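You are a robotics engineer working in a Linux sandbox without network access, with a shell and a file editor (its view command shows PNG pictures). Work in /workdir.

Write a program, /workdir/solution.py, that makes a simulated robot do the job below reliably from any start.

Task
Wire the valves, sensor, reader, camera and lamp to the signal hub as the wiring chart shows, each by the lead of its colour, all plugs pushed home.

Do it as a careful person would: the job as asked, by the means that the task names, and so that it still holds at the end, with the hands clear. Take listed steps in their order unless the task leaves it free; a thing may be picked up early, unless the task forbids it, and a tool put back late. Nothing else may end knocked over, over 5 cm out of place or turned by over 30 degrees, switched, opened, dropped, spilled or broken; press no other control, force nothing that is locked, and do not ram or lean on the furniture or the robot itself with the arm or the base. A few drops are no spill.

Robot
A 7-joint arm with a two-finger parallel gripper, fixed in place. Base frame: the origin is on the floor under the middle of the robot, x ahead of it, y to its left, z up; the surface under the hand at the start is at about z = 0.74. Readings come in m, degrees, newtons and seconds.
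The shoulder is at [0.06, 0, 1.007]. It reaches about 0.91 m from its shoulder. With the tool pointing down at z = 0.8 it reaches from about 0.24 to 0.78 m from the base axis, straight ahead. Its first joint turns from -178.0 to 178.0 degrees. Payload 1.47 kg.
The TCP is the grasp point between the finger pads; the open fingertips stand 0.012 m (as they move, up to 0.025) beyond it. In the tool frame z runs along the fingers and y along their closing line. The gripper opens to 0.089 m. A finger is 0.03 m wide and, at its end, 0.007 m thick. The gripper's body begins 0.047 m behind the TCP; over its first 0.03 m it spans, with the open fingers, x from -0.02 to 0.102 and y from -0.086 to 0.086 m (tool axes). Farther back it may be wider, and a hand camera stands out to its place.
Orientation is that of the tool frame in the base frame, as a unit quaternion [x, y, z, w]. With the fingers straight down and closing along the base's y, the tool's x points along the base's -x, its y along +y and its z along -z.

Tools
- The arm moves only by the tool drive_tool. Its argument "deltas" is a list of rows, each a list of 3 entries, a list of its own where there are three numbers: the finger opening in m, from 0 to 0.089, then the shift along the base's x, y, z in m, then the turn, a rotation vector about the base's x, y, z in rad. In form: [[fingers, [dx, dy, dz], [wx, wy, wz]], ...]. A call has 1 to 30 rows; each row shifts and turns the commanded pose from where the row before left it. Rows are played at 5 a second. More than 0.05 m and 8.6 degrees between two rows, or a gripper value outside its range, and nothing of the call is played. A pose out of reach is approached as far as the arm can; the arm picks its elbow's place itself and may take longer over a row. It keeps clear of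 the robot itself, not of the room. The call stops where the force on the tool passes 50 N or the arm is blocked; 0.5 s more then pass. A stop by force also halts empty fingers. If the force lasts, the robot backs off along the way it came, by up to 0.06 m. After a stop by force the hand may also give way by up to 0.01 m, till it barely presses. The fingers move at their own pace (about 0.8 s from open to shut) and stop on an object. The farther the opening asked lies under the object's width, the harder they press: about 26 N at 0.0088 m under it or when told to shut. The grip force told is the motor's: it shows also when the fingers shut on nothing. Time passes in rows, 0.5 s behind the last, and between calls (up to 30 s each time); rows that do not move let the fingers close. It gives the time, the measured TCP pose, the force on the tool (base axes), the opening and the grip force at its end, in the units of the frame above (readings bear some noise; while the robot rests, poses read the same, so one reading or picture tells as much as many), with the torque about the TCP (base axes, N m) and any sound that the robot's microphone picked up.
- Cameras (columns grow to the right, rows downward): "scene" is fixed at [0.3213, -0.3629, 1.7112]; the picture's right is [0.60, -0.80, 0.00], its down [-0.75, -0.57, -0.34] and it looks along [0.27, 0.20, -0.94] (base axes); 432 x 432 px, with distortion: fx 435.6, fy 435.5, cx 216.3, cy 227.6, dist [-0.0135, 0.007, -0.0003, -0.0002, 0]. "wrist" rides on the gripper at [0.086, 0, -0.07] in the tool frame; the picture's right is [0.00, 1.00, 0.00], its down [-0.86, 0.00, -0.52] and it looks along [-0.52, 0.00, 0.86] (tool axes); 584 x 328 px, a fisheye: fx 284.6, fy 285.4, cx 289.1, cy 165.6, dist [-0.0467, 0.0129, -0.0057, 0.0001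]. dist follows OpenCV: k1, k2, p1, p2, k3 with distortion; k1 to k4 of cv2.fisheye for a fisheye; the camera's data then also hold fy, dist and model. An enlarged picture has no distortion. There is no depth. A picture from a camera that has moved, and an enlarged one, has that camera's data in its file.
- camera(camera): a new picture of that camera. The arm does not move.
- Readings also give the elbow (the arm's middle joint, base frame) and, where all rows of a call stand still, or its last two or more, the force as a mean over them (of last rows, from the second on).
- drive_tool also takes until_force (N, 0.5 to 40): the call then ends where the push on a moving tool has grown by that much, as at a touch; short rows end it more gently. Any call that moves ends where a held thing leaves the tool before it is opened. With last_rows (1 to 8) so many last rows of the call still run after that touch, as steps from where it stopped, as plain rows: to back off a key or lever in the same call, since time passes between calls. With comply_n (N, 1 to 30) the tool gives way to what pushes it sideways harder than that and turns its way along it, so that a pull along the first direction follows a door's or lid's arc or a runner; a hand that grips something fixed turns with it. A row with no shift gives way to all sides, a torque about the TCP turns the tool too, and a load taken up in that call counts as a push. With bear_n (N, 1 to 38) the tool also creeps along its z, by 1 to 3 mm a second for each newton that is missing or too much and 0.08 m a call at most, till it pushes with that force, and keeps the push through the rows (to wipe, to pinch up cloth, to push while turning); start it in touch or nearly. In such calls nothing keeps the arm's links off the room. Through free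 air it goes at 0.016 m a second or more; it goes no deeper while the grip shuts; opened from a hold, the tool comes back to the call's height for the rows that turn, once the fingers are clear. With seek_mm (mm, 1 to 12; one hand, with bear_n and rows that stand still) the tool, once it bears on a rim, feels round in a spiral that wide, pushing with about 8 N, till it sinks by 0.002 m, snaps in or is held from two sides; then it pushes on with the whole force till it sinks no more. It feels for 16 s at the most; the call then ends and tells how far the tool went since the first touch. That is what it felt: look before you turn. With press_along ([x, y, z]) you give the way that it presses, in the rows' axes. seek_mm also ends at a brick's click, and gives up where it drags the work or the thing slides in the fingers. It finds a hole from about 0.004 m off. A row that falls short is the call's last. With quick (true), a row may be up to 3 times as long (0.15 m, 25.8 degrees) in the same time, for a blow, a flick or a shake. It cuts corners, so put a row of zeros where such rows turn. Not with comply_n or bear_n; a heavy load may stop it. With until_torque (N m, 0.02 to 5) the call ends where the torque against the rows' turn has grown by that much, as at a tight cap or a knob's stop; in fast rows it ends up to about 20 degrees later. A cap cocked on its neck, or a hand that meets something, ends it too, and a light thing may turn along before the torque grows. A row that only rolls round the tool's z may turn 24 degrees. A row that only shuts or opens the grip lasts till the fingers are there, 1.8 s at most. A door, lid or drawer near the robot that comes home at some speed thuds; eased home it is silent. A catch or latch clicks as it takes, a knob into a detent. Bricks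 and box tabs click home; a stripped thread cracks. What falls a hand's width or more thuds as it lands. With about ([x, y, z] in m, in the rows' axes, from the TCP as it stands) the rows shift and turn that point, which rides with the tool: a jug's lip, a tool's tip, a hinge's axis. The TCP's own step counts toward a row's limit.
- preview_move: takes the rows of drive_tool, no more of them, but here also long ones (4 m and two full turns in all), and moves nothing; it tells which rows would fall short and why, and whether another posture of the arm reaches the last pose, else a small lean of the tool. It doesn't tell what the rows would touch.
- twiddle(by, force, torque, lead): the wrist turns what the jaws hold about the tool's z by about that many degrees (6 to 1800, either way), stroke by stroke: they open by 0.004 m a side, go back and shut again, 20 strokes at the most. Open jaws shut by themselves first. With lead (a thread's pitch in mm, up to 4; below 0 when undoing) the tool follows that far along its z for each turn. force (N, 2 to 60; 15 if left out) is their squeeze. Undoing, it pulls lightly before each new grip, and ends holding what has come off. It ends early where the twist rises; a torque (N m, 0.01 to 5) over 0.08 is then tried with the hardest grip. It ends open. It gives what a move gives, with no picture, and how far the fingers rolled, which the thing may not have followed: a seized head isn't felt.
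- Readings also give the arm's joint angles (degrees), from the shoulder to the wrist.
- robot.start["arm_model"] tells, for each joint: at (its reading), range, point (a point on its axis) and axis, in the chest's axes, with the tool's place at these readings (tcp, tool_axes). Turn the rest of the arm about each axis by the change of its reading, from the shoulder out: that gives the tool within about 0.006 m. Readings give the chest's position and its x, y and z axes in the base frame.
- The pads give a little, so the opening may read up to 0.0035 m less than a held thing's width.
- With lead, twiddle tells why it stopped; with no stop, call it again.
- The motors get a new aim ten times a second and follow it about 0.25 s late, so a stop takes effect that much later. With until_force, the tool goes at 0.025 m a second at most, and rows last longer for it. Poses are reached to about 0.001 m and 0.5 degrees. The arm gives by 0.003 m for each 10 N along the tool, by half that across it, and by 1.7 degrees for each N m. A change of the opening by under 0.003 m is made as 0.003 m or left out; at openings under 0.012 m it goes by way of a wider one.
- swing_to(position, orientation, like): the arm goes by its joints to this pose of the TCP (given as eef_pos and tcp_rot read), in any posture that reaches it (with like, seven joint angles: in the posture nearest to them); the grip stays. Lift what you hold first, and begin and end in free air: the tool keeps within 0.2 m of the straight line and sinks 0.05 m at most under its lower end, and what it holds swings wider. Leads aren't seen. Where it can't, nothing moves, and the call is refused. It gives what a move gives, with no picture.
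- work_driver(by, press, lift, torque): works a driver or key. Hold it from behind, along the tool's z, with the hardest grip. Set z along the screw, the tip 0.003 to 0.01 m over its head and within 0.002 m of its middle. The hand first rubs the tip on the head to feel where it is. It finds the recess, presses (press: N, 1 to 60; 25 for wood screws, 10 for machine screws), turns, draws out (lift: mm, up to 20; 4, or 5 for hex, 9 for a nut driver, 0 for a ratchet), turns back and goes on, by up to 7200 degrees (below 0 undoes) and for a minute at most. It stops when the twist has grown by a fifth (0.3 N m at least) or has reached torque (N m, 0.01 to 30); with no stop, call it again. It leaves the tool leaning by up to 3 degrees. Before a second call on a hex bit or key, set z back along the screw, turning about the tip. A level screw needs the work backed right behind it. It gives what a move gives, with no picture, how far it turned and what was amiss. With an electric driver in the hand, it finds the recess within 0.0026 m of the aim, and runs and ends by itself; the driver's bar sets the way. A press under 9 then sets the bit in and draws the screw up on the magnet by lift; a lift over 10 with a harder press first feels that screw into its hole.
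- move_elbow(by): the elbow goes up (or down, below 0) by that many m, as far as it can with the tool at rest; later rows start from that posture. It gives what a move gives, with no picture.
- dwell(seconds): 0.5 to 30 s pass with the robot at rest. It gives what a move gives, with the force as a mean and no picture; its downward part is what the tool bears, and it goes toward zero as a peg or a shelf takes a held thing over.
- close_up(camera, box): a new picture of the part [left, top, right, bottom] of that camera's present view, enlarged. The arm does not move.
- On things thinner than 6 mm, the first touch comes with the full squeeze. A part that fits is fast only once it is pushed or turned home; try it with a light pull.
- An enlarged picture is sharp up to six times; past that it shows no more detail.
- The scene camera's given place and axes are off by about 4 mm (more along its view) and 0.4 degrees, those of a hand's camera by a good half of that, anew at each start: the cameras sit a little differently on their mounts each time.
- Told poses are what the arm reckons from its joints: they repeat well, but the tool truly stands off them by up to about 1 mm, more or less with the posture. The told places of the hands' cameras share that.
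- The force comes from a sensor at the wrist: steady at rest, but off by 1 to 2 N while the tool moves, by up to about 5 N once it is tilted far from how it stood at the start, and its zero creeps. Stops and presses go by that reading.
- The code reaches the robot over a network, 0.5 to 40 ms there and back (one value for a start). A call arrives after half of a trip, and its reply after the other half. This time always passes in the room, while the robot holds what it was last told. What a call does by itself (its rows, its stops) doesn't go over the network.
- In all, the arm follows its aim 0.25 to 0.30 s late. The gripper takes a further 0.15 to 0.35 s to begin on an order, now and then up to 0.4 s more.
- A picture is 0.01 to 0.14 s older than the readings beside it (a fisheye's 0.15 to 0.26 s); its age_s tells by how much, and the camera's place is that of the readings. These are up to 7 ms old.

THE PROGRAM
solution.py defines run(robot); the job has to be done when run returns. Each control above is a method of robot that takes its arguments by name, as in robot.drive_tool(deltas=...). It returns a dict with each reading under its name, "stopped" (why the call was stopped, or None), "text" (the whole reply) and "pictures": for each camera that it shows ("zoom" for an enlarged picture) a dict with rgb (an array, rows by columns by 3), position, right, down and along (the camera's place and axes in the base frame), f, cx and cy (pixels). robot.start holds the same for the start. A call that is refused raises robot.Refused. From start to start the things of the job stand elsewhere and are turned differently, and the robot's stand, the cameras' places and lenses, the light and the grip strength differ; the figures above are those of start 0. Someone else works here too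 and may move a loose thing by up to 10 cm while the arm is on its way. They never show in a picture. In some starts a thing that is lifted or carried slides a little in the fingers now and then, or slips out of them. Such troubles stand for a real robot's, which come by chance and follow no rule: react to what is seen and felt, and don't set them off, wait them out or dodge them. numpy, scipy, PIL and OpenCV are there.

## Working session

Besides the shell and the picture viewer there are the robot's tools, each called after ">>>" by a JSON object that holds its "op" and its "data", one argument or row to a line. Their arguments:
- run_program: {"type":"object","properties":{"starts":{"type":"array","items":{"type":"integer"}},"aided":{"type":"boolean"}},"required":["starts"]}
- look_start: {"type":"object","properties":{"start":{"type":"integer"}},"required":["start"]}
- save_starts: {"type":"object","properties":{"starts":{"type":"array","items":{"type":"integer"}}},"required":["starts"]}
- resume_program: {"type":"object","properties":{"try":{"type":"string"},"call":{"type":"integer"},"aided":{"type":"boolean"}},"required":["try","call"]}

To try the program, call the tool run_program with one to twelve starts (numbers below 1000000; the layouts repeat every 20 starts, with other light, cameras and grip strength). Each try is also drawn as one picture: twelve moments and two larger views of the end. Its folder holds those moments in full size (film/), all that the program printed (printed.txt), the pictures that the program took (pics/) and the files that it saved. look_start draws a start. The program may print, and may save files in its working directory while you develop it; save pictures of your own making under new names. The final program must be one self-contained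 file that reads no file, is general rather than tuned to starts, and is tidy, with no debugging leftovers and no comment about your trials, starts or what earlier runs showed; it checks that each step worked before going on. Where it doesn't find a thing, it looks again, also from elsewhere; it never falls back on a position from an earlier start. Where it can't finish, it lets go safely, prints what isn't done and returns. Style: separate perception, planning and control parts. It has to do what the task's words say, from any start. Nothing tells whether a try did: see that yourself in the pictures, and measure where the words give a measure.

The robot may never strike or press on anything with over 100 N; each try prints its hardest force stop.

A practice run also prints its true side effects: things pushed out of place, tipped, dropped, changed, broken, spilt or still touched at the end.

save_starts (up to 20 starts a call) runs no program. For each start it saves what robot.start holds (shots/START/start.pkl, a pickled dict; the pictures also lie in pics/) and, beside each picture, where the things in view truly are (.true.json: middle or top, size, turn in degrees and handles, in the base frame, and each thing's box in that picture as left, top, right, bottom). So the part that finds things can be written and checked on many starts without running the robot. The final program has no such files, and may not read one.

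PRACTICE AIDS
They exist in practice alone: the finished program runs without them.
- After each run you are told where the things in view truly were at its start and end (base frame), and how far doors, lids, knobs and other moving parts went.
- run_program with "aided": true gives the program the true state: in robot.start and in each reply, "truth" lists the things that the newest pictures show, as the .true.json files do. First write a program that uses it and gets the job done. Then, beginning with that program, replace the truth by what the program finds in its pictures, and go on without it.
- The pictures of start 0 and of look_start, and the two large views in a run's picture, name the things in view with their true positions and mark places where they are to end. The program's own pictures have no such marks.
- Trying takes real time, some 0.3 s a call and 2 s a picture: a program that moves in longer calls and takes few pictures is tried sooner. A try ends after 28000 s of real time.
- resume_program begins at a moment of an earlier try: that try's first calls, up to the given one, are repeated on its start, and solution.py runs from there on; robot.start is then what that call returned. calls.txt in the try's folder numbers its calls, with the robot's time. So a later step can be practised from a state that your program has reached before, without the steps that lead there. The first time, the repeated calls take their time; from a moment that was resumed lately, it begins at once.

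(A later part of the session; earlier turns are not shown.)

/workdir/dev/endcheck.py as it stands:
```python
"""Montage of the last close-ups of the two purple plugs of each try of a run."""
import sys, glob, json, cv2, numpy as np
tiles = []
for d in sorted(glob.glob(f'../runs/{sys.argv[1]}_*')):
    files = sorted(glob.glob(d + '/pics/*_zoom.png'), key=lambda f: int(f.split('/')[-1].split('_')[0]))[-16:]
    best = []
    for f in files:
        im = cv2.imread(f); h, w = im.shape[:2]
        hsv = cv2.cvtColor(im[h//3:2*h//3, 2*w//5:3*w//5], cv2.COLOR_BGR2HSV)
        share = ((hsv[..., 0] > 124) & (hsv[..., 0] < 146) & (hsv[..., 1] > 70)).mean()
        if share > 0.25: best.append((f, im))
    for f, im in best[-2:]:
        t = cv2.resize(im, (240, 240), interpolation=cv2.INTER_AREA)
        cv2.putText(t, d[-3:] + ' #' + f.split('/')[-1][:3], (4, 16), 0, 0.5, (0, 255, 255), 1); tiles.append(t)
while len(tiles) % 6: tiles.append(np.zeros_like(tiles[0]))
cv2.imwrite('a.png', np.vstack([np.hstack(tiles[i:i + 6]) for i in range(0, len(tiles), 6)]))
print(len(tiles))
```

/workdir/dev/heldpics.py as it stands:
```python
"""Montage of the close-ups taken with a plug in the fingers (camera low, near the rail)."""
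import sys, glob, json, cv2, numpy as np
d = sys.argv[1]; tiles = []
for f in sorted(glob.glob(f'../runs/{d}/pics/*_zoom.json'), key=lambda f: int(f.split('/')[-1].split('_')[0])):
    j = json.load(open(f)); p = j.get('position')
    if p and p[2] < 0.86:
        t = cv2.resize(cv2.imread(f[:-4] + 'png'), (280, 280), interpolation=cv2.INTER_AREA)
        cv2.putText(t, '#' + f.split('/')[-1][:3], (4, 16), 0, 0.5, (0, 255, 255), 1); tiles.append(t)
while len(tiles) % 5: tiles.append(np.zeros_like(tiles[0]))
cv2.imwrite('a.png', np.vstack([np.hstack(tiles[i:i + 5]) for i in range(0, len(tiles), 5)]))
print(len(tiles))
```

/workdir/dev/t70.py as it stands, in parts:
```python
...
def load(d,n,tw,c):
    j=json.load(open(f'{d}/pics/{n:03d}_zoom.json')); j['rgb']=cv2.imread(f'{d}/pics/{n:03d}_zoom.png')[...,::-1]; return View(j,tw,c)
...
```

>>> {"op": "run_program", "data": {
  "starts": [252,253,254,255,256,257,258,259,702,813,930,1051]
}}

```text
start 252: the program ran to its end; ended at 893 s after 492 calls; force stops 0; side effects: none; picture: runs/034_start252/film.png
truly, at the start (base frame, m): red lead middle [0.49, 0.039, 0.743]; red plug middle [0.601, 0.079, 0.747], turned -83.0 degrees; red plug middle [0.608, 0.027, 0.747], turned -83.0 degrees; blue lead middle [0.541, 0.18, 0.743]; blue plug middle [0.658, 0.194, 0.747], turned -96.0 degrees; blue plug middle [0.653, 0.142, 0.747], turned -96.0 degrees; yellow lead middle [0.543, -0.043, 0.743]; yellow plug middle [0.659, -0.009, 0.747], turned -86.0 degrees; yellow plug middle [0.662, -0.061, 0.747], turned -86.0 degrees; black lead middle [0.527, -0.135, 0.743]; black plug middle [0.641, -0.104, 0.747], turned -87.0 degrees; black plug middle [0.644, -0.156, 0.747], turned -87.0 degrees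; green lead middle [0.45, -0.296, 0.744]; green plug middle [0.558, -0.26, 0.748], turned -87.0 degrees; green plug middle [0.573, -0.311, 0.747], turned -88.0 degrees; purple lead middle [0.538, -0.267, 0.743]
truly, at the end (base frame, m): red lead middle [0.596, 0.083, 0.763]; red plug middle [0.693, 0.202, 0.78], turned -90.0 degrees; red plug middle [0.693, -0.035, 0.78], turned -91.0 degrees; blue lead middle [0.584, 0.08, 0.762]; blue plug middle [0.693, 0.158, 0.781], turned -90.0 degrees; blue plug middle [0.693, 0.005, 0.781], turned -90.0 degrees; yellow lead middle [0.585, 0.005, 0.76]; yellow plug middle [0.695, 0.083, 0.78], turned -90.0 degrees; yellow plug middle [0.695, -0.075, 0.78], turned -90.0 degrees; black lead middle [0.584, -0.189, 0.761]; black plug middle [0.693, -0.115, 0.78], turned -90.0 degrees; black plug middle [0.693, -0.265, 0.78], turned -91.0 degrees; green lead middle [0.597, -0.276, 0.766]; green plug middle [0.693, -0.155, 0.78], turned -90.0 degrees; green plug middle [0.693, -0.401, 0.78], turned -90.0 degrees; purple lead middle [0.583, -0.262, 0.759]
All plugs are home.

start 253: the program ran to its end; ended at 893 s after 459 calls; force stops 0; side effects: none; picture: runs/034_start253/film.png
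truly, at the start (base frame, m): red lead middle [0.456, 0.155, 0.743]; red plug middle [0.571, 0.184, 0.748], turned -90.0 degrees; red plug middle [0.572, 0.131, 0.747], turned -90.0 degrees; blue lead middle [0.549, 0.168, 0.744]; blue plug middle [0.635, 0.25, 0.747], turned -58.0 degrees; blue plug middle [0.661, 0.205, 0.747], turned -58.0 degrees; yellow lead middle [0.531, 0.084, 0.743]; yellow plug middle [0.654, 0.097, 0.747], turned -105.0 degrees; yellow plug middle [0.64, 0.046, 0.747], turned -105.0 degrees; black lead middle [0.487, -0.007, 0.743]; black plug middle [0.606, -0.01, 0.747], turned -104.0 degrees; black plug middle [0.593, -0.06, 0.747], turned -104.0 degrees; green lead middle [0.504, -0.26, 0.743]; green plug middle [0.622, -0.263, 0.747], turned -104.0 degrees; green plug middle [0.61, -0.313, 0.747], turned -104.0 degrees; purple lead middle [0.487, -0.149, 0.743]
truly, at the end (base frame, m): red lead middle [0.596, 0.183, 0.764]; red plug middle [0.693, 0.302, 0.78], turned -90.0 degrees; red plug middle [0.693, 0.065, 0.78], turned -90.0 degrees; blue lead middle [0.584, 0.18, 0.761]; blue plug middle [0.693, 0.258, 0.78], turned -89.0 degrees; blue plug middle [0.693, 0.105, 0.78], turned -90.0 degrees; yellow lead middle [0.586, 0.096, 0.76]; yellow plug middle [0.695, 0.183, 0.78], turned -90.0 degrees; yellow plug middle [0.695, 0.025, 0.78], turned -90.0 degrees; black lead middle [0.583, -0.092, 0.762]; black plug middle [0.693, -0.015, 0.78], turned -89.0 degrees; black plug middle [0.693, -0.165, 0.78], turned -91.0 degrees; green lead middle [0.598, -0.172, 0.765]; green plug middle [0.693, -0.055, 0.78], turned -89.0 degrees; green plug middle [0.693, -0.3, 0.78], turned -91.0 degrees; purple lead middle [0.584, -0.174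, 0.762]
All plugs are home.

start 254: the program ran to its end; ended at 1054 s after 544 calls; force stops 0; side effects: none; picture: runs/034_start254/film.png
truly, at the start (base frame, m): red lead middle [0.457, 0.094, 0.743]; red plug middle [0.571, 0.125, 0.747], turned -87.0 degrees; red plug middle [0.574, 0.073, 0.747], turned -87.0 degrees; blue lead middle [0.497, 0.203, 0.743]; blue plug middle [0.594, 0.272, 0.747], turned -67.0 degrees; blue plug middle [0.614, 0.224, 0.747], turned -67.0 degrees; yellow lead middle [0.534, 0.033, 0.743]; yellow plug middle [0.651, 0.067, 0.747], turned -88.0 degrees; yellow plug middle [0.652, 0.015, 0.747], turned -88.0 degrees; black lead middle [0.502, -0.112, 0.743]; black plug middle [0.616, -0.081, 0.747], turned -87.0 degrees; black plug middle [0.619, -0.133, 0.747], turned -87.0 degrees; green lead middle [0.468, -0.277, 0.743]; green plug middle [0.585, -0.282, 0.747], turned -103.0 degrees; green plug middle [0.575, -0.327, 0.747], turned -111.0 degrees; purple lead middle [0.548, -0.203, 0.743]
truly, at the end (base frame, m): red lead middle [0.597, 0.133, 0.762]; red plug middle [0.693, 0.252, 0.78], turned -90.0 degrees; red plug middle [0.693, 0.016, 0.78], turned -91.0 degrees; blue lead middle [0.584, 0.131, 0.762]; blue plug middle [0.693, 0.208, 0.78], turned -90.0 degrees; blue plug middle [0.693, 0.055, 0.78], turned -90.0 degrees; yellow lead middle [0.585, 0.052, 0.76]; yellow plug middle [0.695, 0.133, 0.78], turned -90.0 degrees; yellow plug middle [0.695, -0.025, 0.78], turned -90.0 degrees; black lead middle [0.583, -0.14, 0.761]; black plug middle [0.693, -0.065, 0.78], turned -90.0 degrees; black plug middle [0.693, -0.215, 0.78], turned -91.0 degrees; green lead middle [0.597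, -0.225, 0.766]; green plug middle [0.693, -0.105, 0.78], turned -90.0 degrees; green plug middle [0.693, -0.351, 0.78], turned -90.0 degrees; purple lead middle [0.583, -0.214, 0.76]
All plugs are home.

start 255: the program ran to its end; ended at 870 s after 485 calls; force stops 0; side effects: none; picture: runs/034_start255/film.png
truly, at the start (base frame, m): red lead middle [0.549, -0.045, 0.744]; red plug middle [0.636, 0.038, 0.747], turned -61.0 degrees; red plug middle [0.66, -0.009, 0.747], turned -57.0 degrees; blue lead middle [0.484, 0.141, 0.743]; blue plug middle [0.598, 0.174, 0.747], turned -87.0 degrees; blue plug middle [0.601, 0.122, 0.747], turned -87.0 degrees; yellow lead middle [0.529, -0.072, 0.745]; yellow plug middle [0.653, -0.057, 0.748], turned -93.0 degrees; yellow plug middle [0.639, -0.113, 0.747], turned -93.0 degrees; black lead middle [0.502, -0.142, 0.743]; black plug middle [0.619, -0.156, 0.747], turned -110.0 degrees; black plug middle [0.602, -0.205, 0.747], turned -110.0 degrees; green lead middle [0.48, -0.387, 0.743]; green plug middle [0.598, -0.384, 0.747], turned -101.0 degrees; green plug middle [0.588, -0.435, 0.747], turned -101.0 degrees; purple lead middle [0.477, -0.303, 0.743]
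truly, at the end (base frame, m): red lead middle [0.597, 0.029, 0.762]; red plug middle [0.693, 0.152, 0.78], turned -89.0 degrees; red plug middle [0.693, -0.084, 0.78], turned -92.0 degrees; blue lead middle [0.584, 0.029, 0.762]; blue plug middle [0.693, 0.108, 0.781], turned -90.0 degrees; blue plug middle [0.693, -0.045, 0.78], turned -90.0 degrees; yellow lead middle [0.603, -0.052, 0.761]; yellow plug middle [0.695, 0.033, 0.78], turned -90.0 degrees; yellow plug middle [0.695, -0.125, 0.78], turned -90.0 degrees; black lead middle [0.583, -0.24, 0.761]; black plug middle [0.693, -0.165, 0.78], turned -90.0 degrees; black plug middle [0.693, -0.314, 0.78], turned -91.0 degrees; green lead middle [0.597, -0.326, 0.766]; green plug middle [0.693, -0.205, 0.78], turned -90.0 degrees; green plug middle [0.693, -0.451, 0.78], turned -90.0 degrees; purple lead middle [0.583, -0.313, 0.759]
All plugs are home.

start 256: the program ran to its end; ended at 878 s after 479 calls; force stops 0; side effects: none; picture: runs/034_start256/film.png
truly, at the start (base frame, m): red lead middle [0.518, 0.048, 0.743]; red plug middle [0.637, 0.031, 0.747], turned -115.0 degrees; red plug middle [0.615, -0.016, 0.747], turned -115.0 degrees; blue lead middle [0.436, 0.141, 0.743]; blue plug middle [0.553, 0.126, 0.747], turned -110.0 degrees; blue plug middle [0.536, 0.077, 0.747], turned -110.0 degrees; yellow lead middle [0.544, -0.096, 0.743]; yellow plug middle [0.662, -0.072, 0.747], turned -91.0 degrees; yellow plug middle [0.662, -0.124, 0.747], turned -91.0 degrees; black lead middle [0.525, -0.222, 0.743]; black plug middle [0.63, -0.168, 0.747], turned -74.0 degrees; black plug middle [0.644, -0.218, 0.747], turned -74.0 degrees; green lead middle [0.459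, -0.476, 0.743]; green plug middle [0.539, -0.389, 0.747], turned -55.0 degrees; green plug middle [0.569, -0.431, 0.747], turned -55.0 degrees; purple lead middle [0.476, -0.302, 0.743]
truly, at the end (base frame, m): red lead middle [0.597, 0.032, 0.763]; red plug middle [0.693, 0.152, 0.78], turned -90.0 degrees; red plug middle [0.693, -0.084, 0.78], turned -91.0 degrees; blue lead middle [0.584, 0.031, 0.762]; blue plug middle [0.693, 0.108, 0.78], turned -90.0 degrees; blue plug middle [0.693, -0.045, 0.78], turned -90.0 degrees; yellow lead middle [0.585, -0.045, 0.76]; yellow plug middle [0.695, 0.033, 0.78], turned -90.0 degrees; yellow plug middle [0.695, -0.125, 0.78], turned -90.0 degrees; black lead middle [0.584, -0.24, 0.76]; black plug middle [0.693, -0.165, 0.78], turned -90.0 degrees; black plug middle [0.693, -0.315, 0.78], turned -91.0 degrees; green lead middle [0.597, -0.326, 0.765]; green plug middle [0.693, -0.205, 0.78], turned -90.0 degrees; green plug middle [0.693, -0.451, 0.78], turned -90.0 degrees; purple lead middle [0.585, -0.312, 0.756]
All plugs are home.

start 257: the program ran to its end; ended at 836 s after 480 calls; force stops 0; side effects: none; picture: runs/034_start257/film.png
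truly, at the start (base frame, m): red lead middle [0.519, 0.089, 0.743]; red plug middle [0.635, 0.113, 0.747], turned -91.0 degrees; red plug middle [0.634, 0.061, 0.747], turned -91.0 degrees; blue lead middle [0.535, 0.18, 0.743]; blue plug middle [0.639, 0.235, 0.747], turned -75.0 degrees; blue plug middle [0.653, 0.185, 0.747], turned -75.0 degrees; yellow lead middle [0.507, 0.002, 0.743]; yellow plug middle [0.627, 0.012, 0.747], turned -98.0 degrees; yellow plug middle [0.62, -0.04, 0.747], turned -98.0 degrees; black lead middle [0.513, -0.11, 0.743]; black plug middle [0.632, -0.103, 0.747], turned -100.0 degrees; black plug middle [0.623, -0.154, 0.747], turned -100.0 degrees; green lead middle [0.536, -0.379, 0.743]; green plug middle [0.653, -0.357, 0.747], turned -92.0 degrees; green plug middle [0.651, -0.409, 0.747], turned -92.0 degrees; purple lead middle [0.527, -0.201, 0.743]
truly, at the end (base frame, m): red lead middle [0.596, 0.083, 0.763]; red plug middle [0.693, 0.202, 0.78], turned -90.0 degrees; red plug middle [0.693, -0.035, 0.78], turned -91.0 degrees; blue lead middle [0.584, 0.081, 0.762]; blue plug middle [0.693, 0.158, 0.781], turned -90.0 degrees; blue plug middle [0.693, 0.005, 0.781], turned -90.0 degrees; yellow lead middle [0.585, 0.005, 0.76]; yellow plug middle [0.695, 0.083, 0.78], turned -90.0 degrees; yellow plug middle [0.695, -0.075, 0.78], turned -90.0 degrees; black lead middle [0.584, -0.189, 0.761]; black plug middle [0.693, -0.115, 0.78], turned -89.0 degrees; black plug middle [0.693, -0.265, 0.78], turned -91.0 degrees; green lead middle [0.598, -0.275, 0.763]; green plug middle [0.693, -0.155, 0.78], turned -89.0 degrees; green plug middle [0.693, -0.4, 0.78], turned -91.0 degrees; purple lead middle [0.585,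 -0.277, 0.76]
All plugs are home.

start 258: the program ran to its end; ended at 867 s after 485 calls; force stops 0; side effects: none; picture: runs/034_start258/film.png
truly, at the start (base frame, m): red lead middle [0.495, 0.013, 0.743]; red plug middle [0.608, 0.048, 0.747], turned -86.0 degrees; red plug middle [0.612, -0.004, 0.747], turned -86.0 degrees; blue lead middle [0.533, 0.122, 0.743]; blue plug middle [0.649, 0.143, 0.747], turned -92.0 degrees; blue plug middle [0.647, 0.091, 0.747], turned -92.0 degrees; yellow lead middle [0.512, -0.06, 0.743]; yellow plug middle [0.631, -0.041, 0.747], turned -93.0 degrees; yellow plug middle [0.628, -0.092, 0.747], turned -93.0 degrees; black lead middle [0.497, -0.166, 0.743]; black plug middle [0.615, -0.165, 0.747], turned -102.0 degrees; black plug middle [0.604, -0.215, 0.747], turned -102.0 degrees; green lead middle [0.493, -0.458, 0.743]; green plug middle [0.588, -0.387, 0.747], turned -66.0 degrees; green plug middle [0.609, -0.435, 0.747], turned -66.0 degrees; purple lead middle [0.514, -0.311, 0.743]
truly, at the end (base frame, m): red lead middle [0.596, 0.033, 0.763]; red plug middle [0.693, 0.152, 0.78], turned -89.0 degrees; red plug middle [0.693, -0.085, 0.78], turned -90.0 degrees; blue lead middle [0.584, 0.031, 0.762]; blue plug middle [0.693, 0.108, 0.78], turned -90.0 degrees; blue plug middle [0.693, -0.045, 0.78], turned -91.0 degrees; yellow lead middle [0.585, -0.045, 0.76]; yellow plug middle [0.695, 0.033, 0.78], turned -90.0 degrees; yellow plug middle [0.695, -0.125, 0.78], turned -90.0 degrees; black lead middle [0.584, -0.24, 0.761]; black plug middle [0.693, -0.165, 0.78], turned -90.0 degrees; black plug middle [0.693, -0.315, 0.78], turned -91.0 degrees; green lead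 middle [0.597, -0.326, 0.766]; green plug middle [0.693, -0.205, 0.78], turned -90.0 degrees; green plug middle [0.693, -0.451, 0.78], turned -90.0 degrees; purple lead middle [0.583, -0.312, 0.76]
All plugs are home.

start 259: the program ran to its end; ended at 1056 s after 535 calls; force stops 0; side effects: none; picture: runs/034_start259/film.png
truly, at the start (base frame, m): red lead middle [0.536, 0.189, 0.743]; red plug middle [0.656, 0.197, 0.747], turned -106.0 degrees; red plug middle [0.642, 0.147, 0.747], turned -106.0 degrees; blue lead middle [0.427, 0.244, 0.743]; blue plug middle [0.539, 0.284, 0.747], turned -83.0 degrees; blue plug middle [0.545, 0.232, 0.747], turned -83.0 degrees; yellow lead middle [0.525, 0.034, 0.743]; yellow plug middle [0.633, 0.088, 0.747], turned -75.0 degrees; yellow plug middle [0.646, 0.038, 0.747], turned -79.0 degrees; black lead middle [0.515, -0.019, 0.745]; black plug middle [0.634, -0.02, 0.747], turned -102.0 degrees; black plug middle [0.621, -0.07, 0.747], turned -101.0 degrees; green lead middle [0.484, -0.262, 0.743]; green plug middle [0.599, -0.232, 0.747], turned -88.0 degrees; green plug middle [0.601, -0.284, 0.747], turned -88.0 degrees; purple lead middle [0.513, -0.154, 0.743]
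truly, at the end (base frame, m): red lead middle [0.597, 0.181, 0.762]; red plug middle [0.693, 0.302, 0.78], turned -90.0 degrees; red plug middle [0.693, 0.065, 0.78], turned -90.0 degrees; blue lead middle [0.584, 0.179, 0.761]; blue plug middle [0.693, 0.258, 0.78], turned -90.0 degrees; blue plug middle [0.693, 0.105, 0.78], turned -90.0 degrees; yellow lead middle [0.585, 0.104, 0.76]; yellow plug middle [0.695, 0.183, 0.78], turned -90.0 degrees; yellow plug middle [0.695, 0.025, 0.78], turned -90.0 degrees; black lead middle [0.583, -0.09, 0.761]; black plug middle [0.693, -0.015, 0.78], turned -89.0 degrees; black plug middle [0.693, -0.165, 0.78], turned -91.0 degrees; green lead middle [0.597, -0.177, 0.766]; green plug middle [0.693, -0.055, 0.78], turned -89.0 degrees; green plug middle [0.693, -0.301, 0.78], turned -90.0 degrees; purple lead middle [0.583, -0.162, 0.76]
All plugs are home.

start 702: the program ran to its end; ended at 1017 s after 512 calls; force stops 0; side effects: none; picture: runs/034_start702/film.png
truly, at the start (base frame, m): red lead middle [0.446, 0.216, 0.743]; red plug middle [0.564, 0.225, 0.747], turned -99.0 degrees; red plug middle [0.556, 0.173, 0.747], turned -99.0 degrees; blue lead middle [0.547, 0.266, 0.743]; blue plug middle [0.644, 0.311, 0.747], turned -61.0 degrees; blue plug middle [0.67, 0.266, 0.747], turned -61.0 degrees; yellow lead middle [0.537, 0.123, 0.743]; yellow plug middle [0.652, 0.161, 0.747], turned -84.0 degrees; yellow plug middle [0.657, 0.109, 0.747], turned -84.0 degrees; black lead middle [0.482, 0.027, 0.743]; black plug middle [0.6, 0.043, 0.747], turned -95.0 degrees; black plug middle [0.595, -0.009, 0.747], turned -95.0 degrees; green lead middle [0.532, -0.226, 0.743];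 green plug middle [0.647, -0.197, 0.747], turned -88.0 degrees; green plug middle [0.649, -0.249, 0.747], turned -88.0 degrees; purple lead middle [0.495, -0.099, 0.743]
truly, at the end (base frame, m): red lead middle [0.596, 0.233, 0.762]; red plug middle [0.693, 0.352, 0.78], turned -90.0 degrees; red plug middle [0.693, 0.115, 0.78], turned -90.0 degrees; blue lead middle [0.587, 0.247, 0.761]; blue plug middle [0.693, 0.308, 0.78], turned -90.0 degrees; blue plug middle [0.693, 0.155, 0.78], turned -90.0 degrees; yellow lead middle [0.585, 0.155, 0.76]; yellow plug middle [0.695, 0.233, 0.78], turned -90.0 degrees; yellow plug middle [0.695, 0.075, 0.78], turned -90.0 degrees; black lead middle [0.584, -0.043, 0.761]; black plug middle [0.693, 0.035, 0.78], turned -89.0 degrees; black plug middle [0.693, -0.114, 0.78], turned -90.0 degrees; green lead middle [0.598, -0.122, 0.765]; green plug middle [0.693, -0.005, 0.78], turned -90.0 degrees; green plug middle [0.693, -0.25, 0.78], turned -91.0 degrees; purple lead middle [0.584, -0.124, 0.762]
All plugs are home.

start 813: the program ran to its end; ended at 876 s after 443 calls; force stops 0; side effects: none; picture: runs/034_start813/film.png
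truly, at the start (base frame, m): red lead middle [0.456, 0.154, 0.743]; red plug middle [0.571, 0.183, 0.748], turned -90.0 degrees; red plug middle [0.572, 0.131, 0.747], turned -90.0 degrees; blue lead middle [0.549, 0.168, 0.744]; blue plug middle [0.635, 0.25, 0.747], turned -58.0 degrees; blue plug middle [0.661, 0.205, 0.747], turned -59.0 degrees; yellow lead middle [0.531, 0.083, 0.743]; yellow plug middle [0.654, 0.096, 0.747], turned -105.0 degrees; yellow plug middle [0.64, 0.046, 0.747], turned -105.0 degrees; black lead middle [0.487, -0.007, 0.743]; black plug middle [0.606, -0.01, 0.747], turned -104.0 degrees; black plug middle [0.593, -0.061, 0.747], turned -104.0 degrees; green lead middle [0.504, -0.26, 0.743]; green plug middle [0.622, -0.263, 0.747], turned -104.0 degrees; green plug middle [0.61, -0.313, 0.747], turned -104.0 degrees; purple lead middle [0.487, -0.149, 0.743]
truly, at the end (base frame, m): red lead middle [0.597, 0.183, 0.762]; red plug middle [0.693, 0.302, 0.78], turned -90.0 degrees; red plug middle [0.693, 0.065, 0.78], turned -90.0 degrees; blue lead middle [0.584, 0.181, 0.76]; blue plug middle [0.693, 0.258, 0.78], turned -90.0 degrees; blue plug middle [0.693, 0.105, 0.78], turned -90.0 degrees; yellow lead middle [0.59, 0.097, 0.756]; yellow plug middle [0.695, 0.183, 0.78], turned -91.0 degrees; yellow plug middle [0.695, 0.025, 0.78], turned -90.0 degrees; black lead middle [0.584, -0.093, 0.761]; black plug middle [0.693, -0.015, 0.78], turned -90.0 degrees; black plug middle [0.693, -0.165, 0.78], turned -90.0 degrees; green lead middle [0.598, -0.172, 0.765]; green plug middle [0.693, -0.055, 0.781], turned -89.0 degrees; green plug middle [0.693, -0.301, 0.78], turned -91.0 degrees; purple lead middle [0.584,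 -0.175, 0.762]
All plugs are home.

start 930: the program ran to its end; ended at 946 s after 504 calls; force stops 0; side effects: none; picture: runs/034_start930/film.png
truly, at the start (base frame, m): red lead middle [0.52, 0.08, 0.743]; red plug middle [0.637, 0.095, 0.747], turned -95.0 degrees; red plug middle [0.632, 0.043, 0.747], turned -95.0 degrees; blue lead middle [0.497, 0.239, 0.743]; blue plug middle [0.614, 0.217, 0.747], turned -114.0 degrees; blue plug middle [0.593, 0.169, 0.747], turned -114.0 degrees; yellow lead middle [0.513, -0.027, 0.743]; yellow plug middle [0.631, 0.0, 0.747], turned -89.0 degrees; yellow plug middle [0.631, -0.052, 0.747], turned -89.0 degrees; black lead middle [0.485, -0.11, 0.743]; black plug middle [0.603, -0.104, 0.747], turned -100.0 degrees; black plug middle [0.595, -0.155, 0.747], turned -100.0 degrees; green lead middle [0.494, -0.347, 0.743]; green plug middle [0.612, -0.35, 0.747], turned -104.0 degrees; green plug middle [0.6, -0.4, 0.747], turned -104.0 degrees; purple lead middle [0.537, -0.212, 0.743]
truly, at the end (base frame, m): red lead middle [0.596, 0.084, 0.763]; red plug middle [0.693, 0.202, 0.78], turned -90.0 degrees; red plug middle [0.693, -0.035, 0.78], turned -91.0 degrees; blue lead middle [0.584, 0.08, 0.762]; blue plug middle [0.693, 0.158, 0.78], turned -90.0 degrees; blue plug middle [0.693, 0.005, 0.781], turned -90.0 degrees; yellow lead middle [0.585, 0.005, 0.76]; yellow plug middle [0.695, 0.083, 0.78], turned -90.0 degrees; yellow plug middle [0.695, -0.075, 0.78], turned -90.0 degrees; black lead middle [0.583, -0.19, 0.761]; black plug middle [0.693, -0.115, 0.78], turned -90.0 degrees; black plug middle [0.693, -0.265, 0.78], turned -91.0 degrees; green lead middle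 [0.597, -0.277, 0.767]; green plug middle [0.693, -0.155, 0.78], turned -90.0 degrees; green plug middle [0.693, -0.401, 0.78], turned -90.0 degrees; purple lead middle [0.583, -0.261, 0.76]
All plugs are home.

start 1051: the program ran to its end; ended at 1231 s after 629 calls; force stops 0; side effects: none; picture: runs/034_start1051/film.png
truly, at the start (base frame, m): red lead middle [0.544, 0.142, 0.745]; red plug middle [0.656, 0.174, 0.747], turned -85.0 degrees; red plug middle [0.661, 0.123, 0.747], turned -86.0 degrees; blue lead middle [0.493, 0.208, 0.744]; blue plug middle [0.575, 0.298, 0.747], turned -54.0 degrees; blue plug middle [0.596, 0.257, 0.747], turned -52.0 degrees; yellow lead middle [0.5, 0.052, 0.743]; yellow plug middle [0.616, 0.085, 0.747], turned -87.0 degrees; yellow plug middle [0.619, 0.033, 0.747], turned -87.0 degrees; black lead middle [0.485, -0.047, 0.743]; black plug middle [0.598, -0.011, 0.747], turned -85.0 degrees; black plug middle [0.602, -0.063, 0.747], turned -85.0 degrees; green lead middle [0.498, -0.264, 0.743]; green plug middle [0.613, -0.235, 0.747], turned -89.0 degrees; green plug middle [0.614, -0.287, 0.747], turned -89.0 degrees; purple lead middle [0.538, -0.177, 0.743]
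truly, at the end (base frame, m): red lead middle [0.607, 0.173, 0.765]; red plug middle [0.693, 0.302, 0.78], turned -88.0 degrees; red plug middle [0.693, 0.065, 0.78], turned -90.0 degrees; blue lead middle [0.606, 0.206, 0.764]; blue plug middle [0.693, 0.258, 0.78], turned -90.0 degrees; blue plug middle [0.693, 0.106, 0.78], turned -92.0 degrees; yellow lead middle [0.585, 0.106, 0.758]; yellow plug middle [0.695, 0.183, 0.78], turned -90.0 degrees; yellow plug middle [0.695, 0.025, 0.78], turned -90.0 degrees; black lead middle [0.583, -0.093, 0.761]; black plug middle [0.693, -0.015, 0.78], turned -89.0 degrees; black plug middle [0.693, -0.164, 0.78], turned -91.0 degrees; green lead middle [0.598, -0.172, 0.765]; green plug middle [0.693, -0.055, 0.78], turned -90.0 degrees; green plug middle [0.693, -0.3, 0.78], turned -91.0 degrees; purple lead middle [0.584, -0.174, 0.762]
All plugs are home.
```

```bash
cd /workdir/dev && python endcheck.py 033 && cp a.png purple033.png && python endcheck.py 034 && cp a.png purple034.png && python heldpics.py 033_start250 && cp a.png held250.png && python - <<'E'
import glob, json, cv2, numpy as np
tiles=[]
for f in sorted(glob.glob('../runs/033_start242/pics/*_zoom.json'), key=lambda f: int(f.split('/')[-1].split('_')[0])):
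    j=json.load(open(f)); p=j['position']; im=cv2.imread(f[:-4]+'png'); h,w=im.shape[:2]
    hsv=cv2.cvtColor(im[h//3:2*h//3,2*w//5:3*w//5],cv2.COLOR_BGR2HSV)
    g=(((hsv[...,0]>172)|(hsv[...,0]<6))&(hsv[...,1]>90)).mean()
    if p[1]>0.33 and g>0.12:
        t=cv2.resize(im,(400,400),interpolation=cv2.INTER_AREA); cv2.putText(t,'#'+f.split('/')[-1][:3],(4,16),0,0.5,(0,255,255),1); tiles.append(t)
while len(tiles)%3: tiles.append(np.zeros_like(tiles[0]))
cv2.imwrite('b.png',np.vstack([np.hstack(tiles[i:i+3]) for i in range(0,len(tiles),3)])); print(len(tiles))
E
```

```text
24
24
15
3
```

View /workdir/dev/purple033.png

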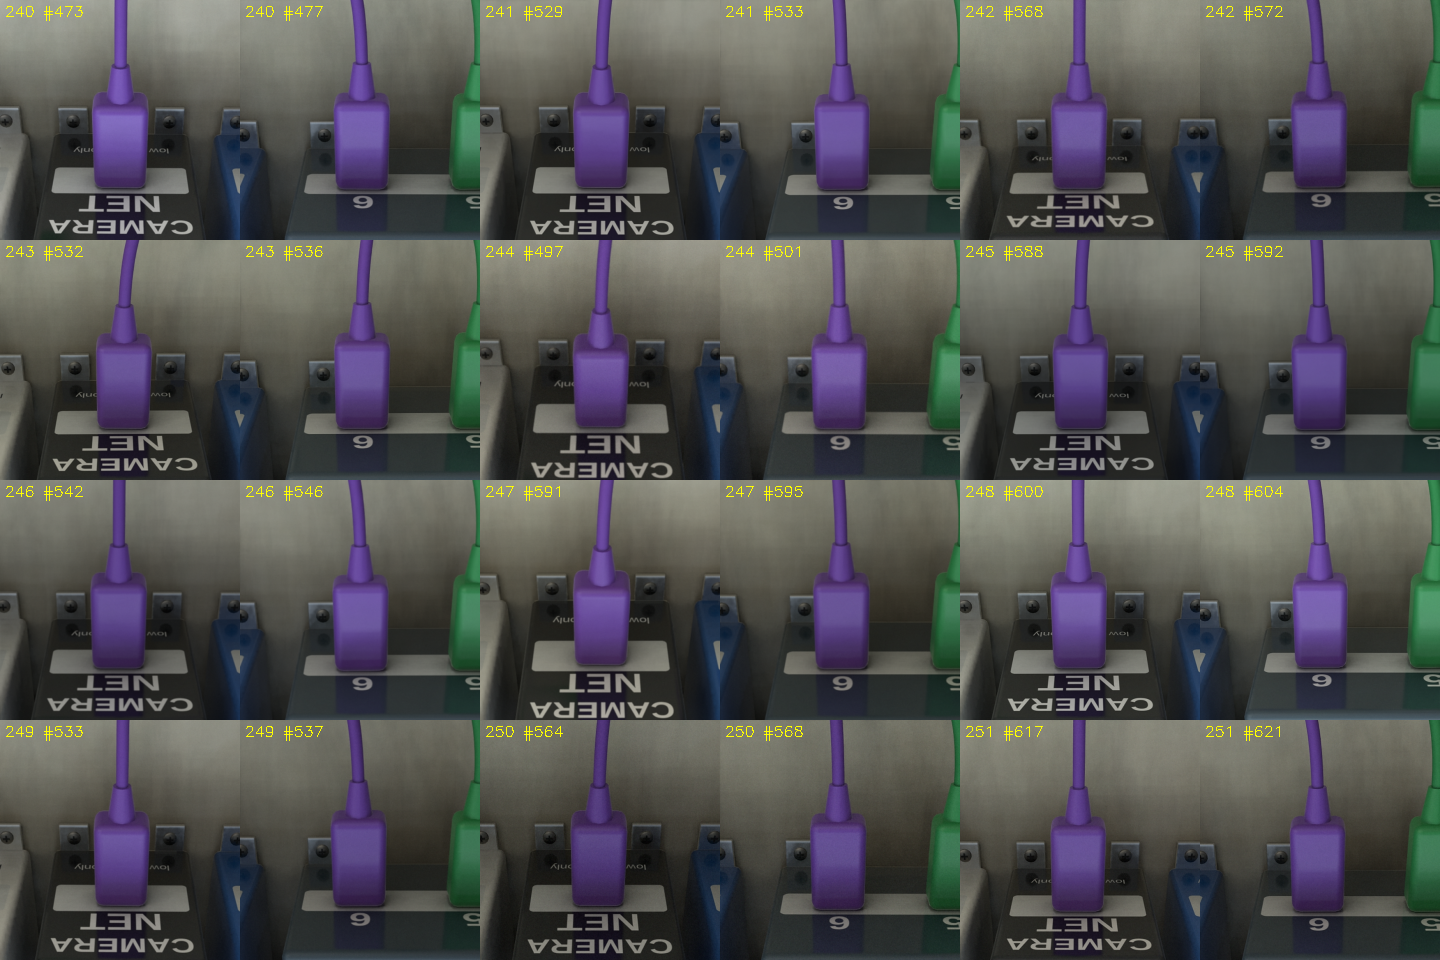

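View /workdir/dev/purple034.png

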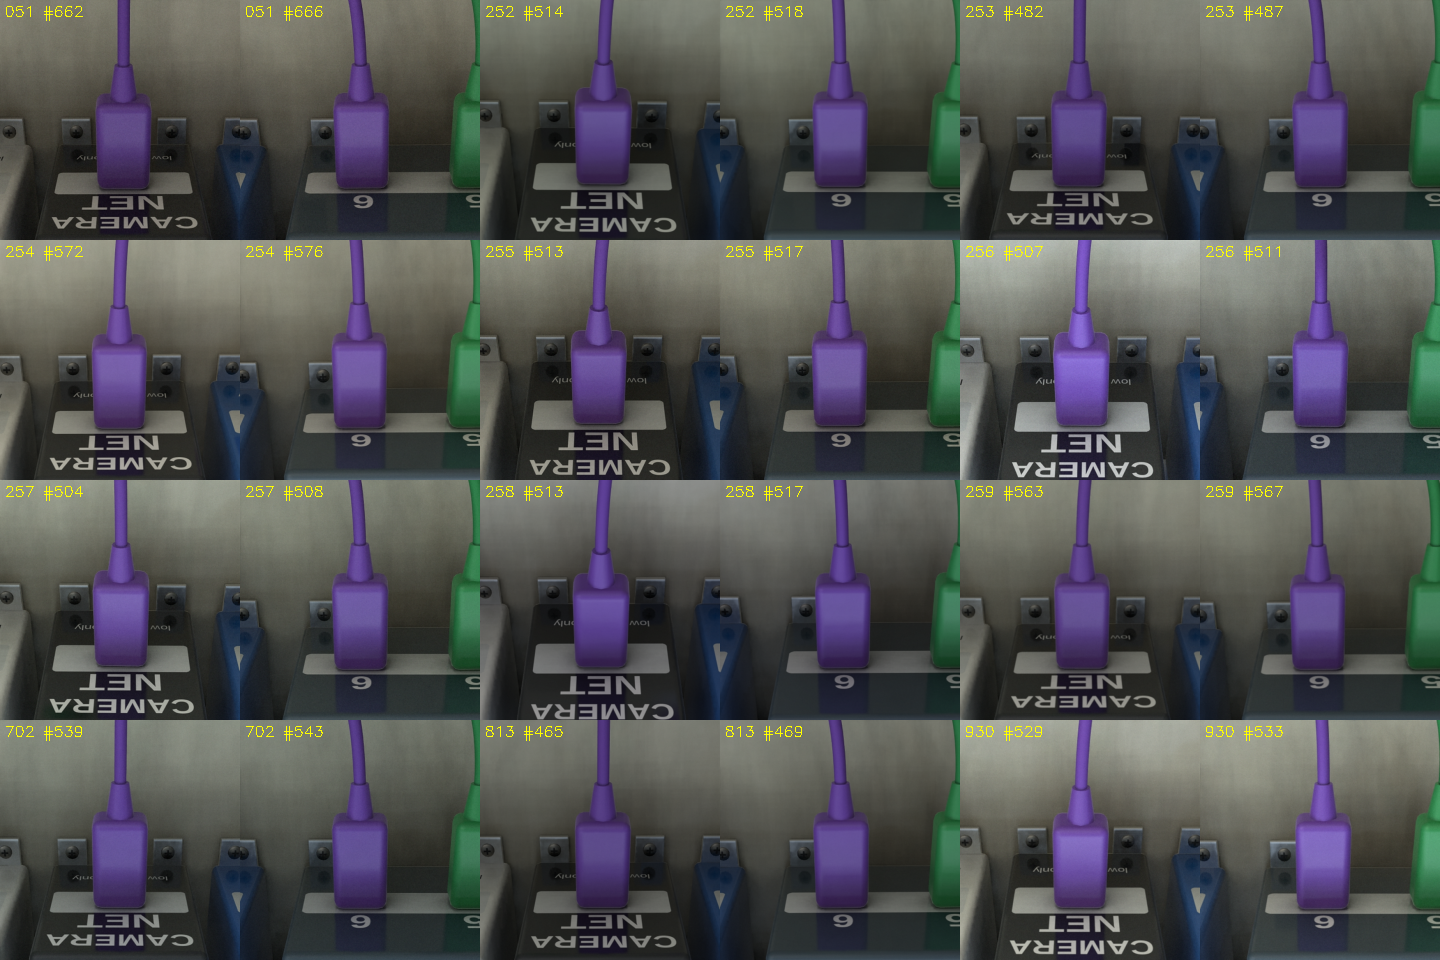

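View /workdir/dev/held250.png

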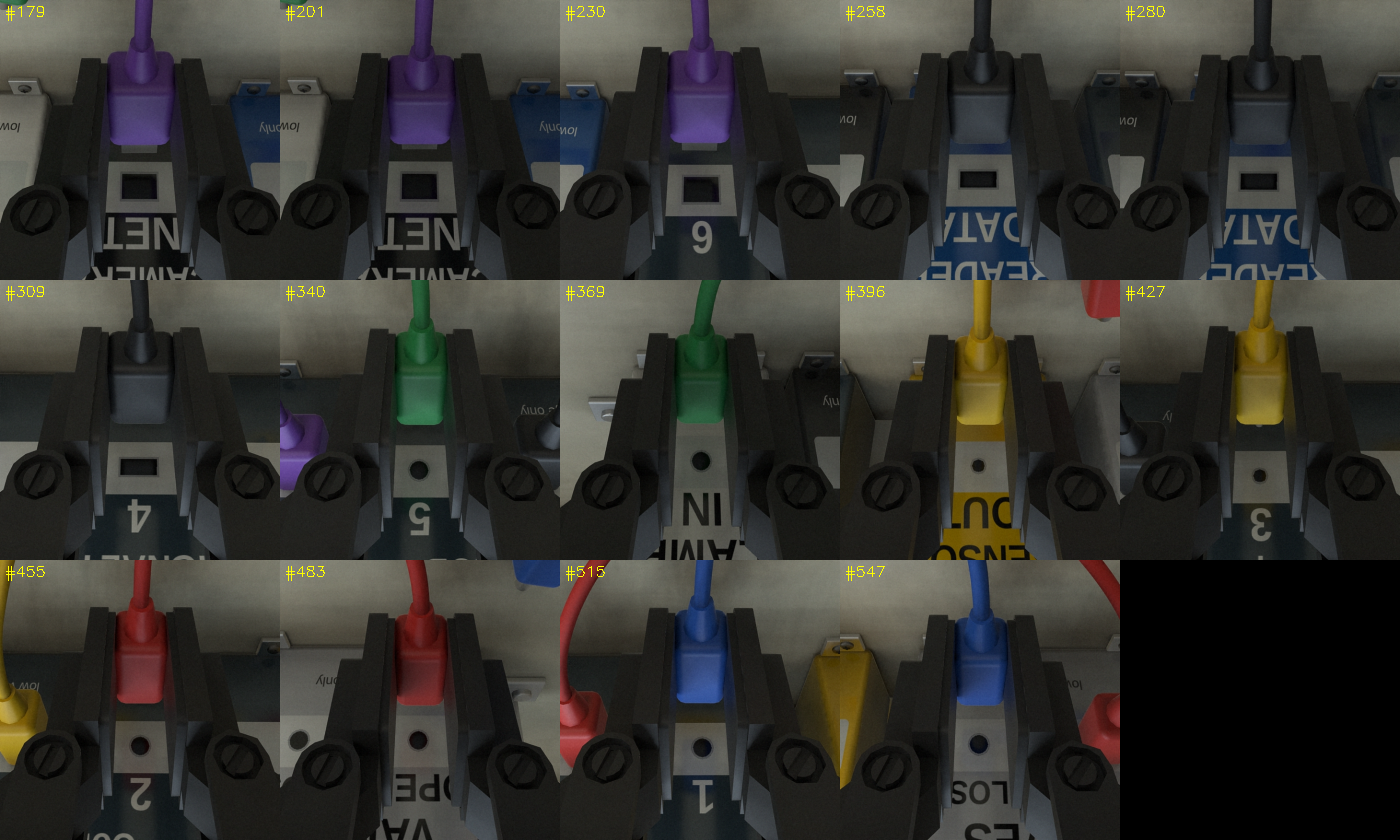

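View /workdir/dev/b.png

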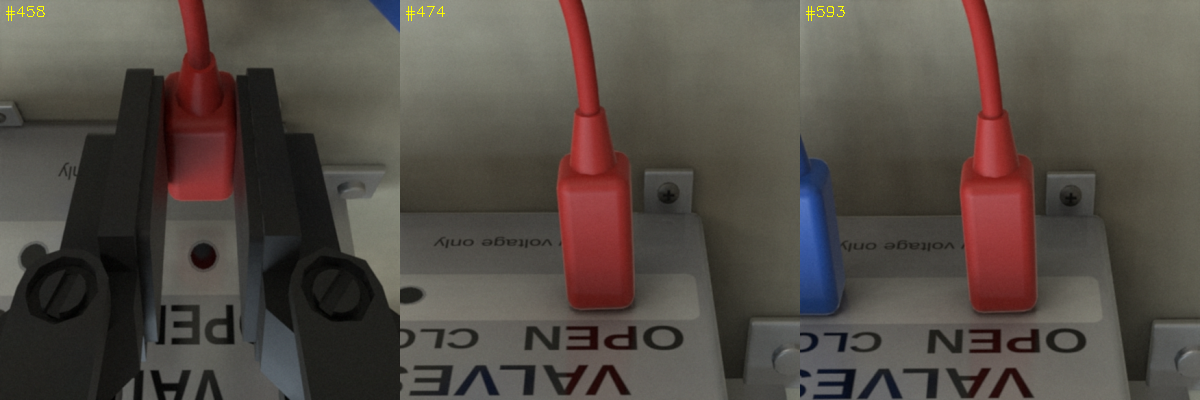

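```bash
cd /workdir; ls; wc -l solution.py; md5sum solution.py; grep -n "open(\|np.load\|imread\|imwrite\|pickle\|truth" solution.py | head
```

```text
build.sh
dev
final_v9.py
pics
runs
shots
solution.py
src
src_v1
src_v2
src_v3
src_v4
src_v5
src_v6
src_v7
src_v8
src_v9
start0
2108 solution.py
752027504ce09f7afeef70a44ee7ebcb  solution.py
```

```bash
cd /workdir; ls runs | tail -30; d=$(ls -d runs/*033*242* runs/033*/*242* 2>/dev/null | head -1); echo $d; ls $d; cat $d/printed.txt | tail -40; ls $d/pics | tail -12
```

```text
032_start222
032_start224
032_start228
032_start231
032_start235
032_start237
033_start240
033_start241
033_start242
033_start243
033_start244
033_start245
033_start246
033_start247
033_start248
033_start249
033_start250
033_start251
034_start1051
034_start252
034_start253
034_start254
034_start255
034_start256
034_start257
034_start258
034_start259
034_start702
034_start813
034_start930
runs/033_start242
calls.txt
film
film.png
pics
printed.txt
solution.py
All plugs are home.
578_zoom.json
578_zoom.png
580_zoom.json
580_zoom.png
582_zoom.json
582_zoom.png
589_zoom.json
589_zoom.png
591_zoom.json
591_zoom.png
593_zoom.json
593_zoom.png
```

```bash
cd /workdir; ls runs | grep -E "start(202|222|702|242|2|22|42|62|82|102|122|142|162|182)$"; python3 - <<'E'
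import cv2, glob, json, numpy as np, os, re
def last(d,n=12):
    fs=sorted(glob.glob(d+'/pics/*_zoom.png'))
    return fs[-n:]
for d in ['runs/033_start242','runs/034_start702']:
    print(d,[os.path.basename(f) for f in last(d)])
    ims=[]
    for f in last(d):
        im=cv2.imread(f); im=cv2.resize(im,(330,int(330*im.shape[0]/im.shape[1])))
        cv2.putText(im,os.path.basename(f)[:3],(4,16),0,0.55,(0,255,255),1)
        ims.append(im)
    h=max(i.shape[0] for i in ims)
    ims=[np.pad(i,((0,h-i.shape[0]),(0,0),(0,0))) for i in ims]
    sheet=np.vstack([np.hstack(ims[k:k+4]) for k in (0,4,8)])
    cv2.imwrite('dev/last_%s.png'%d[-3:],sheet)
E
```

```text
010_start2
011_start2
013_start2
017_start42
018_start22
019_start102
021_start122
022_start2
026_start162
028_start182
029_start202
032_start222
033_start242
034_start702
runs/033_start242 ['566_zoom.png', '568_zoom.png', '570_zoom.png', '572_zoom.png', '574_zoom.png', '576_zoom.png', '578_zoom.png', '580_zoom.png', '582_zoom.png', '589_zoom.png', '591_zoom.png', '593_zoom.png']
runs/034_start702 ['537_zoom.png', '539_zoom.png', '541_zoom.png', '543_zoom.png', '545_zoom.png', '547_zoom.png', '549_zoom.png', '551_zoom.png', '553_zoom.png', '560_zoom.png', '562_zoom.png', '564_zoom.png']
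```

```bash
cd /workdir; python3 - <<'E'
import cv2, json, numpy as np
ims=[]
for d,n in (('runs/033_start242',593),('runs/034_start702',564)):
    im=cv2.imread(f'{d}/pics/{n}_zoom.png'); j=json.load(open(f'{d}/pics/{n}_zoom.json'))
    print(d,im.shape,{k:(np.round(v,4).tolist() if not isinstance(v,str) else v) for k,v in j.items()})
    ims.append(im)
h=max(i.shape[0] for i in ims)
cv2.imwrite('dev/red_pair.png',np.hstack([np.pad(i,((0,h-i.shape[0]),(0,0),(0,0))) for i in ims]))
E
```

```text
runs/033_start242 (584, 584, 3) {'position': [0.5829, 0.3512, 0.9715], 'right': [0.0027, 1.0, 0.0053], 'down': [0.7298, -0.0056, 0.6836], 'along': [0.6837, 0.002, -0.7298], 'f': 1448.9, 'cx': 298.1, 'cy': 673.3, 'age_s': 0.228}
runs/034_start702 (584, 584, 3) {'position': [0.5816, 0.3514, 0.9725], 'right': [0.0024, 1.0, 0.0033], 'down': [0.7325, -0.004, 0.6807], 'along': [0.6808, 0.0008, -0.7325], 'f': 1484.2, 'cx': 304.3, 'cy': 670.5, 'age_s': 0.228}
```

View /workdir/dev/red_pair.png

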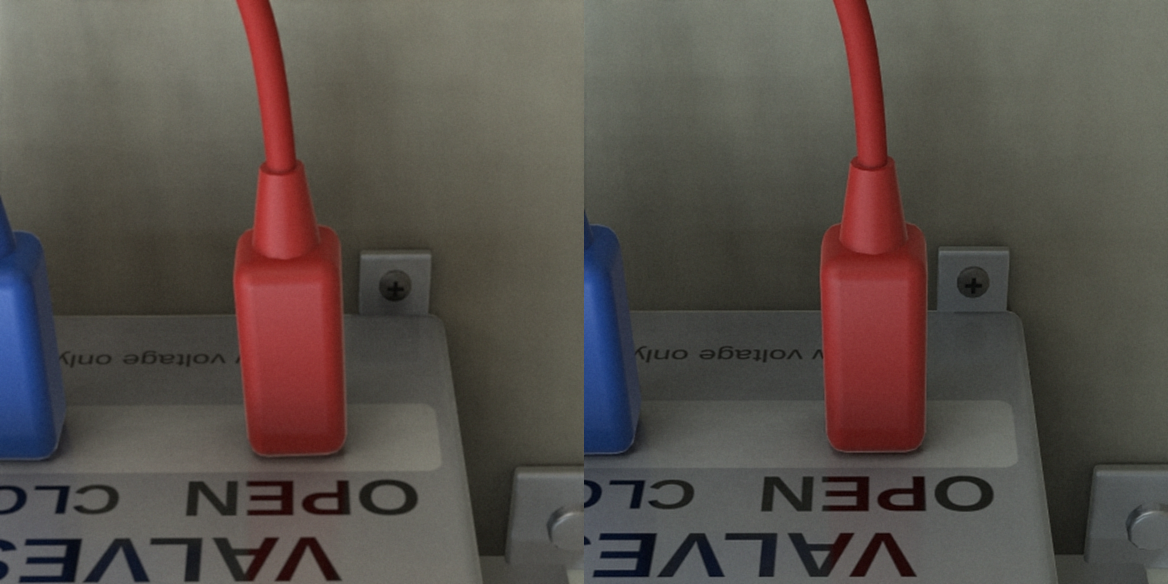

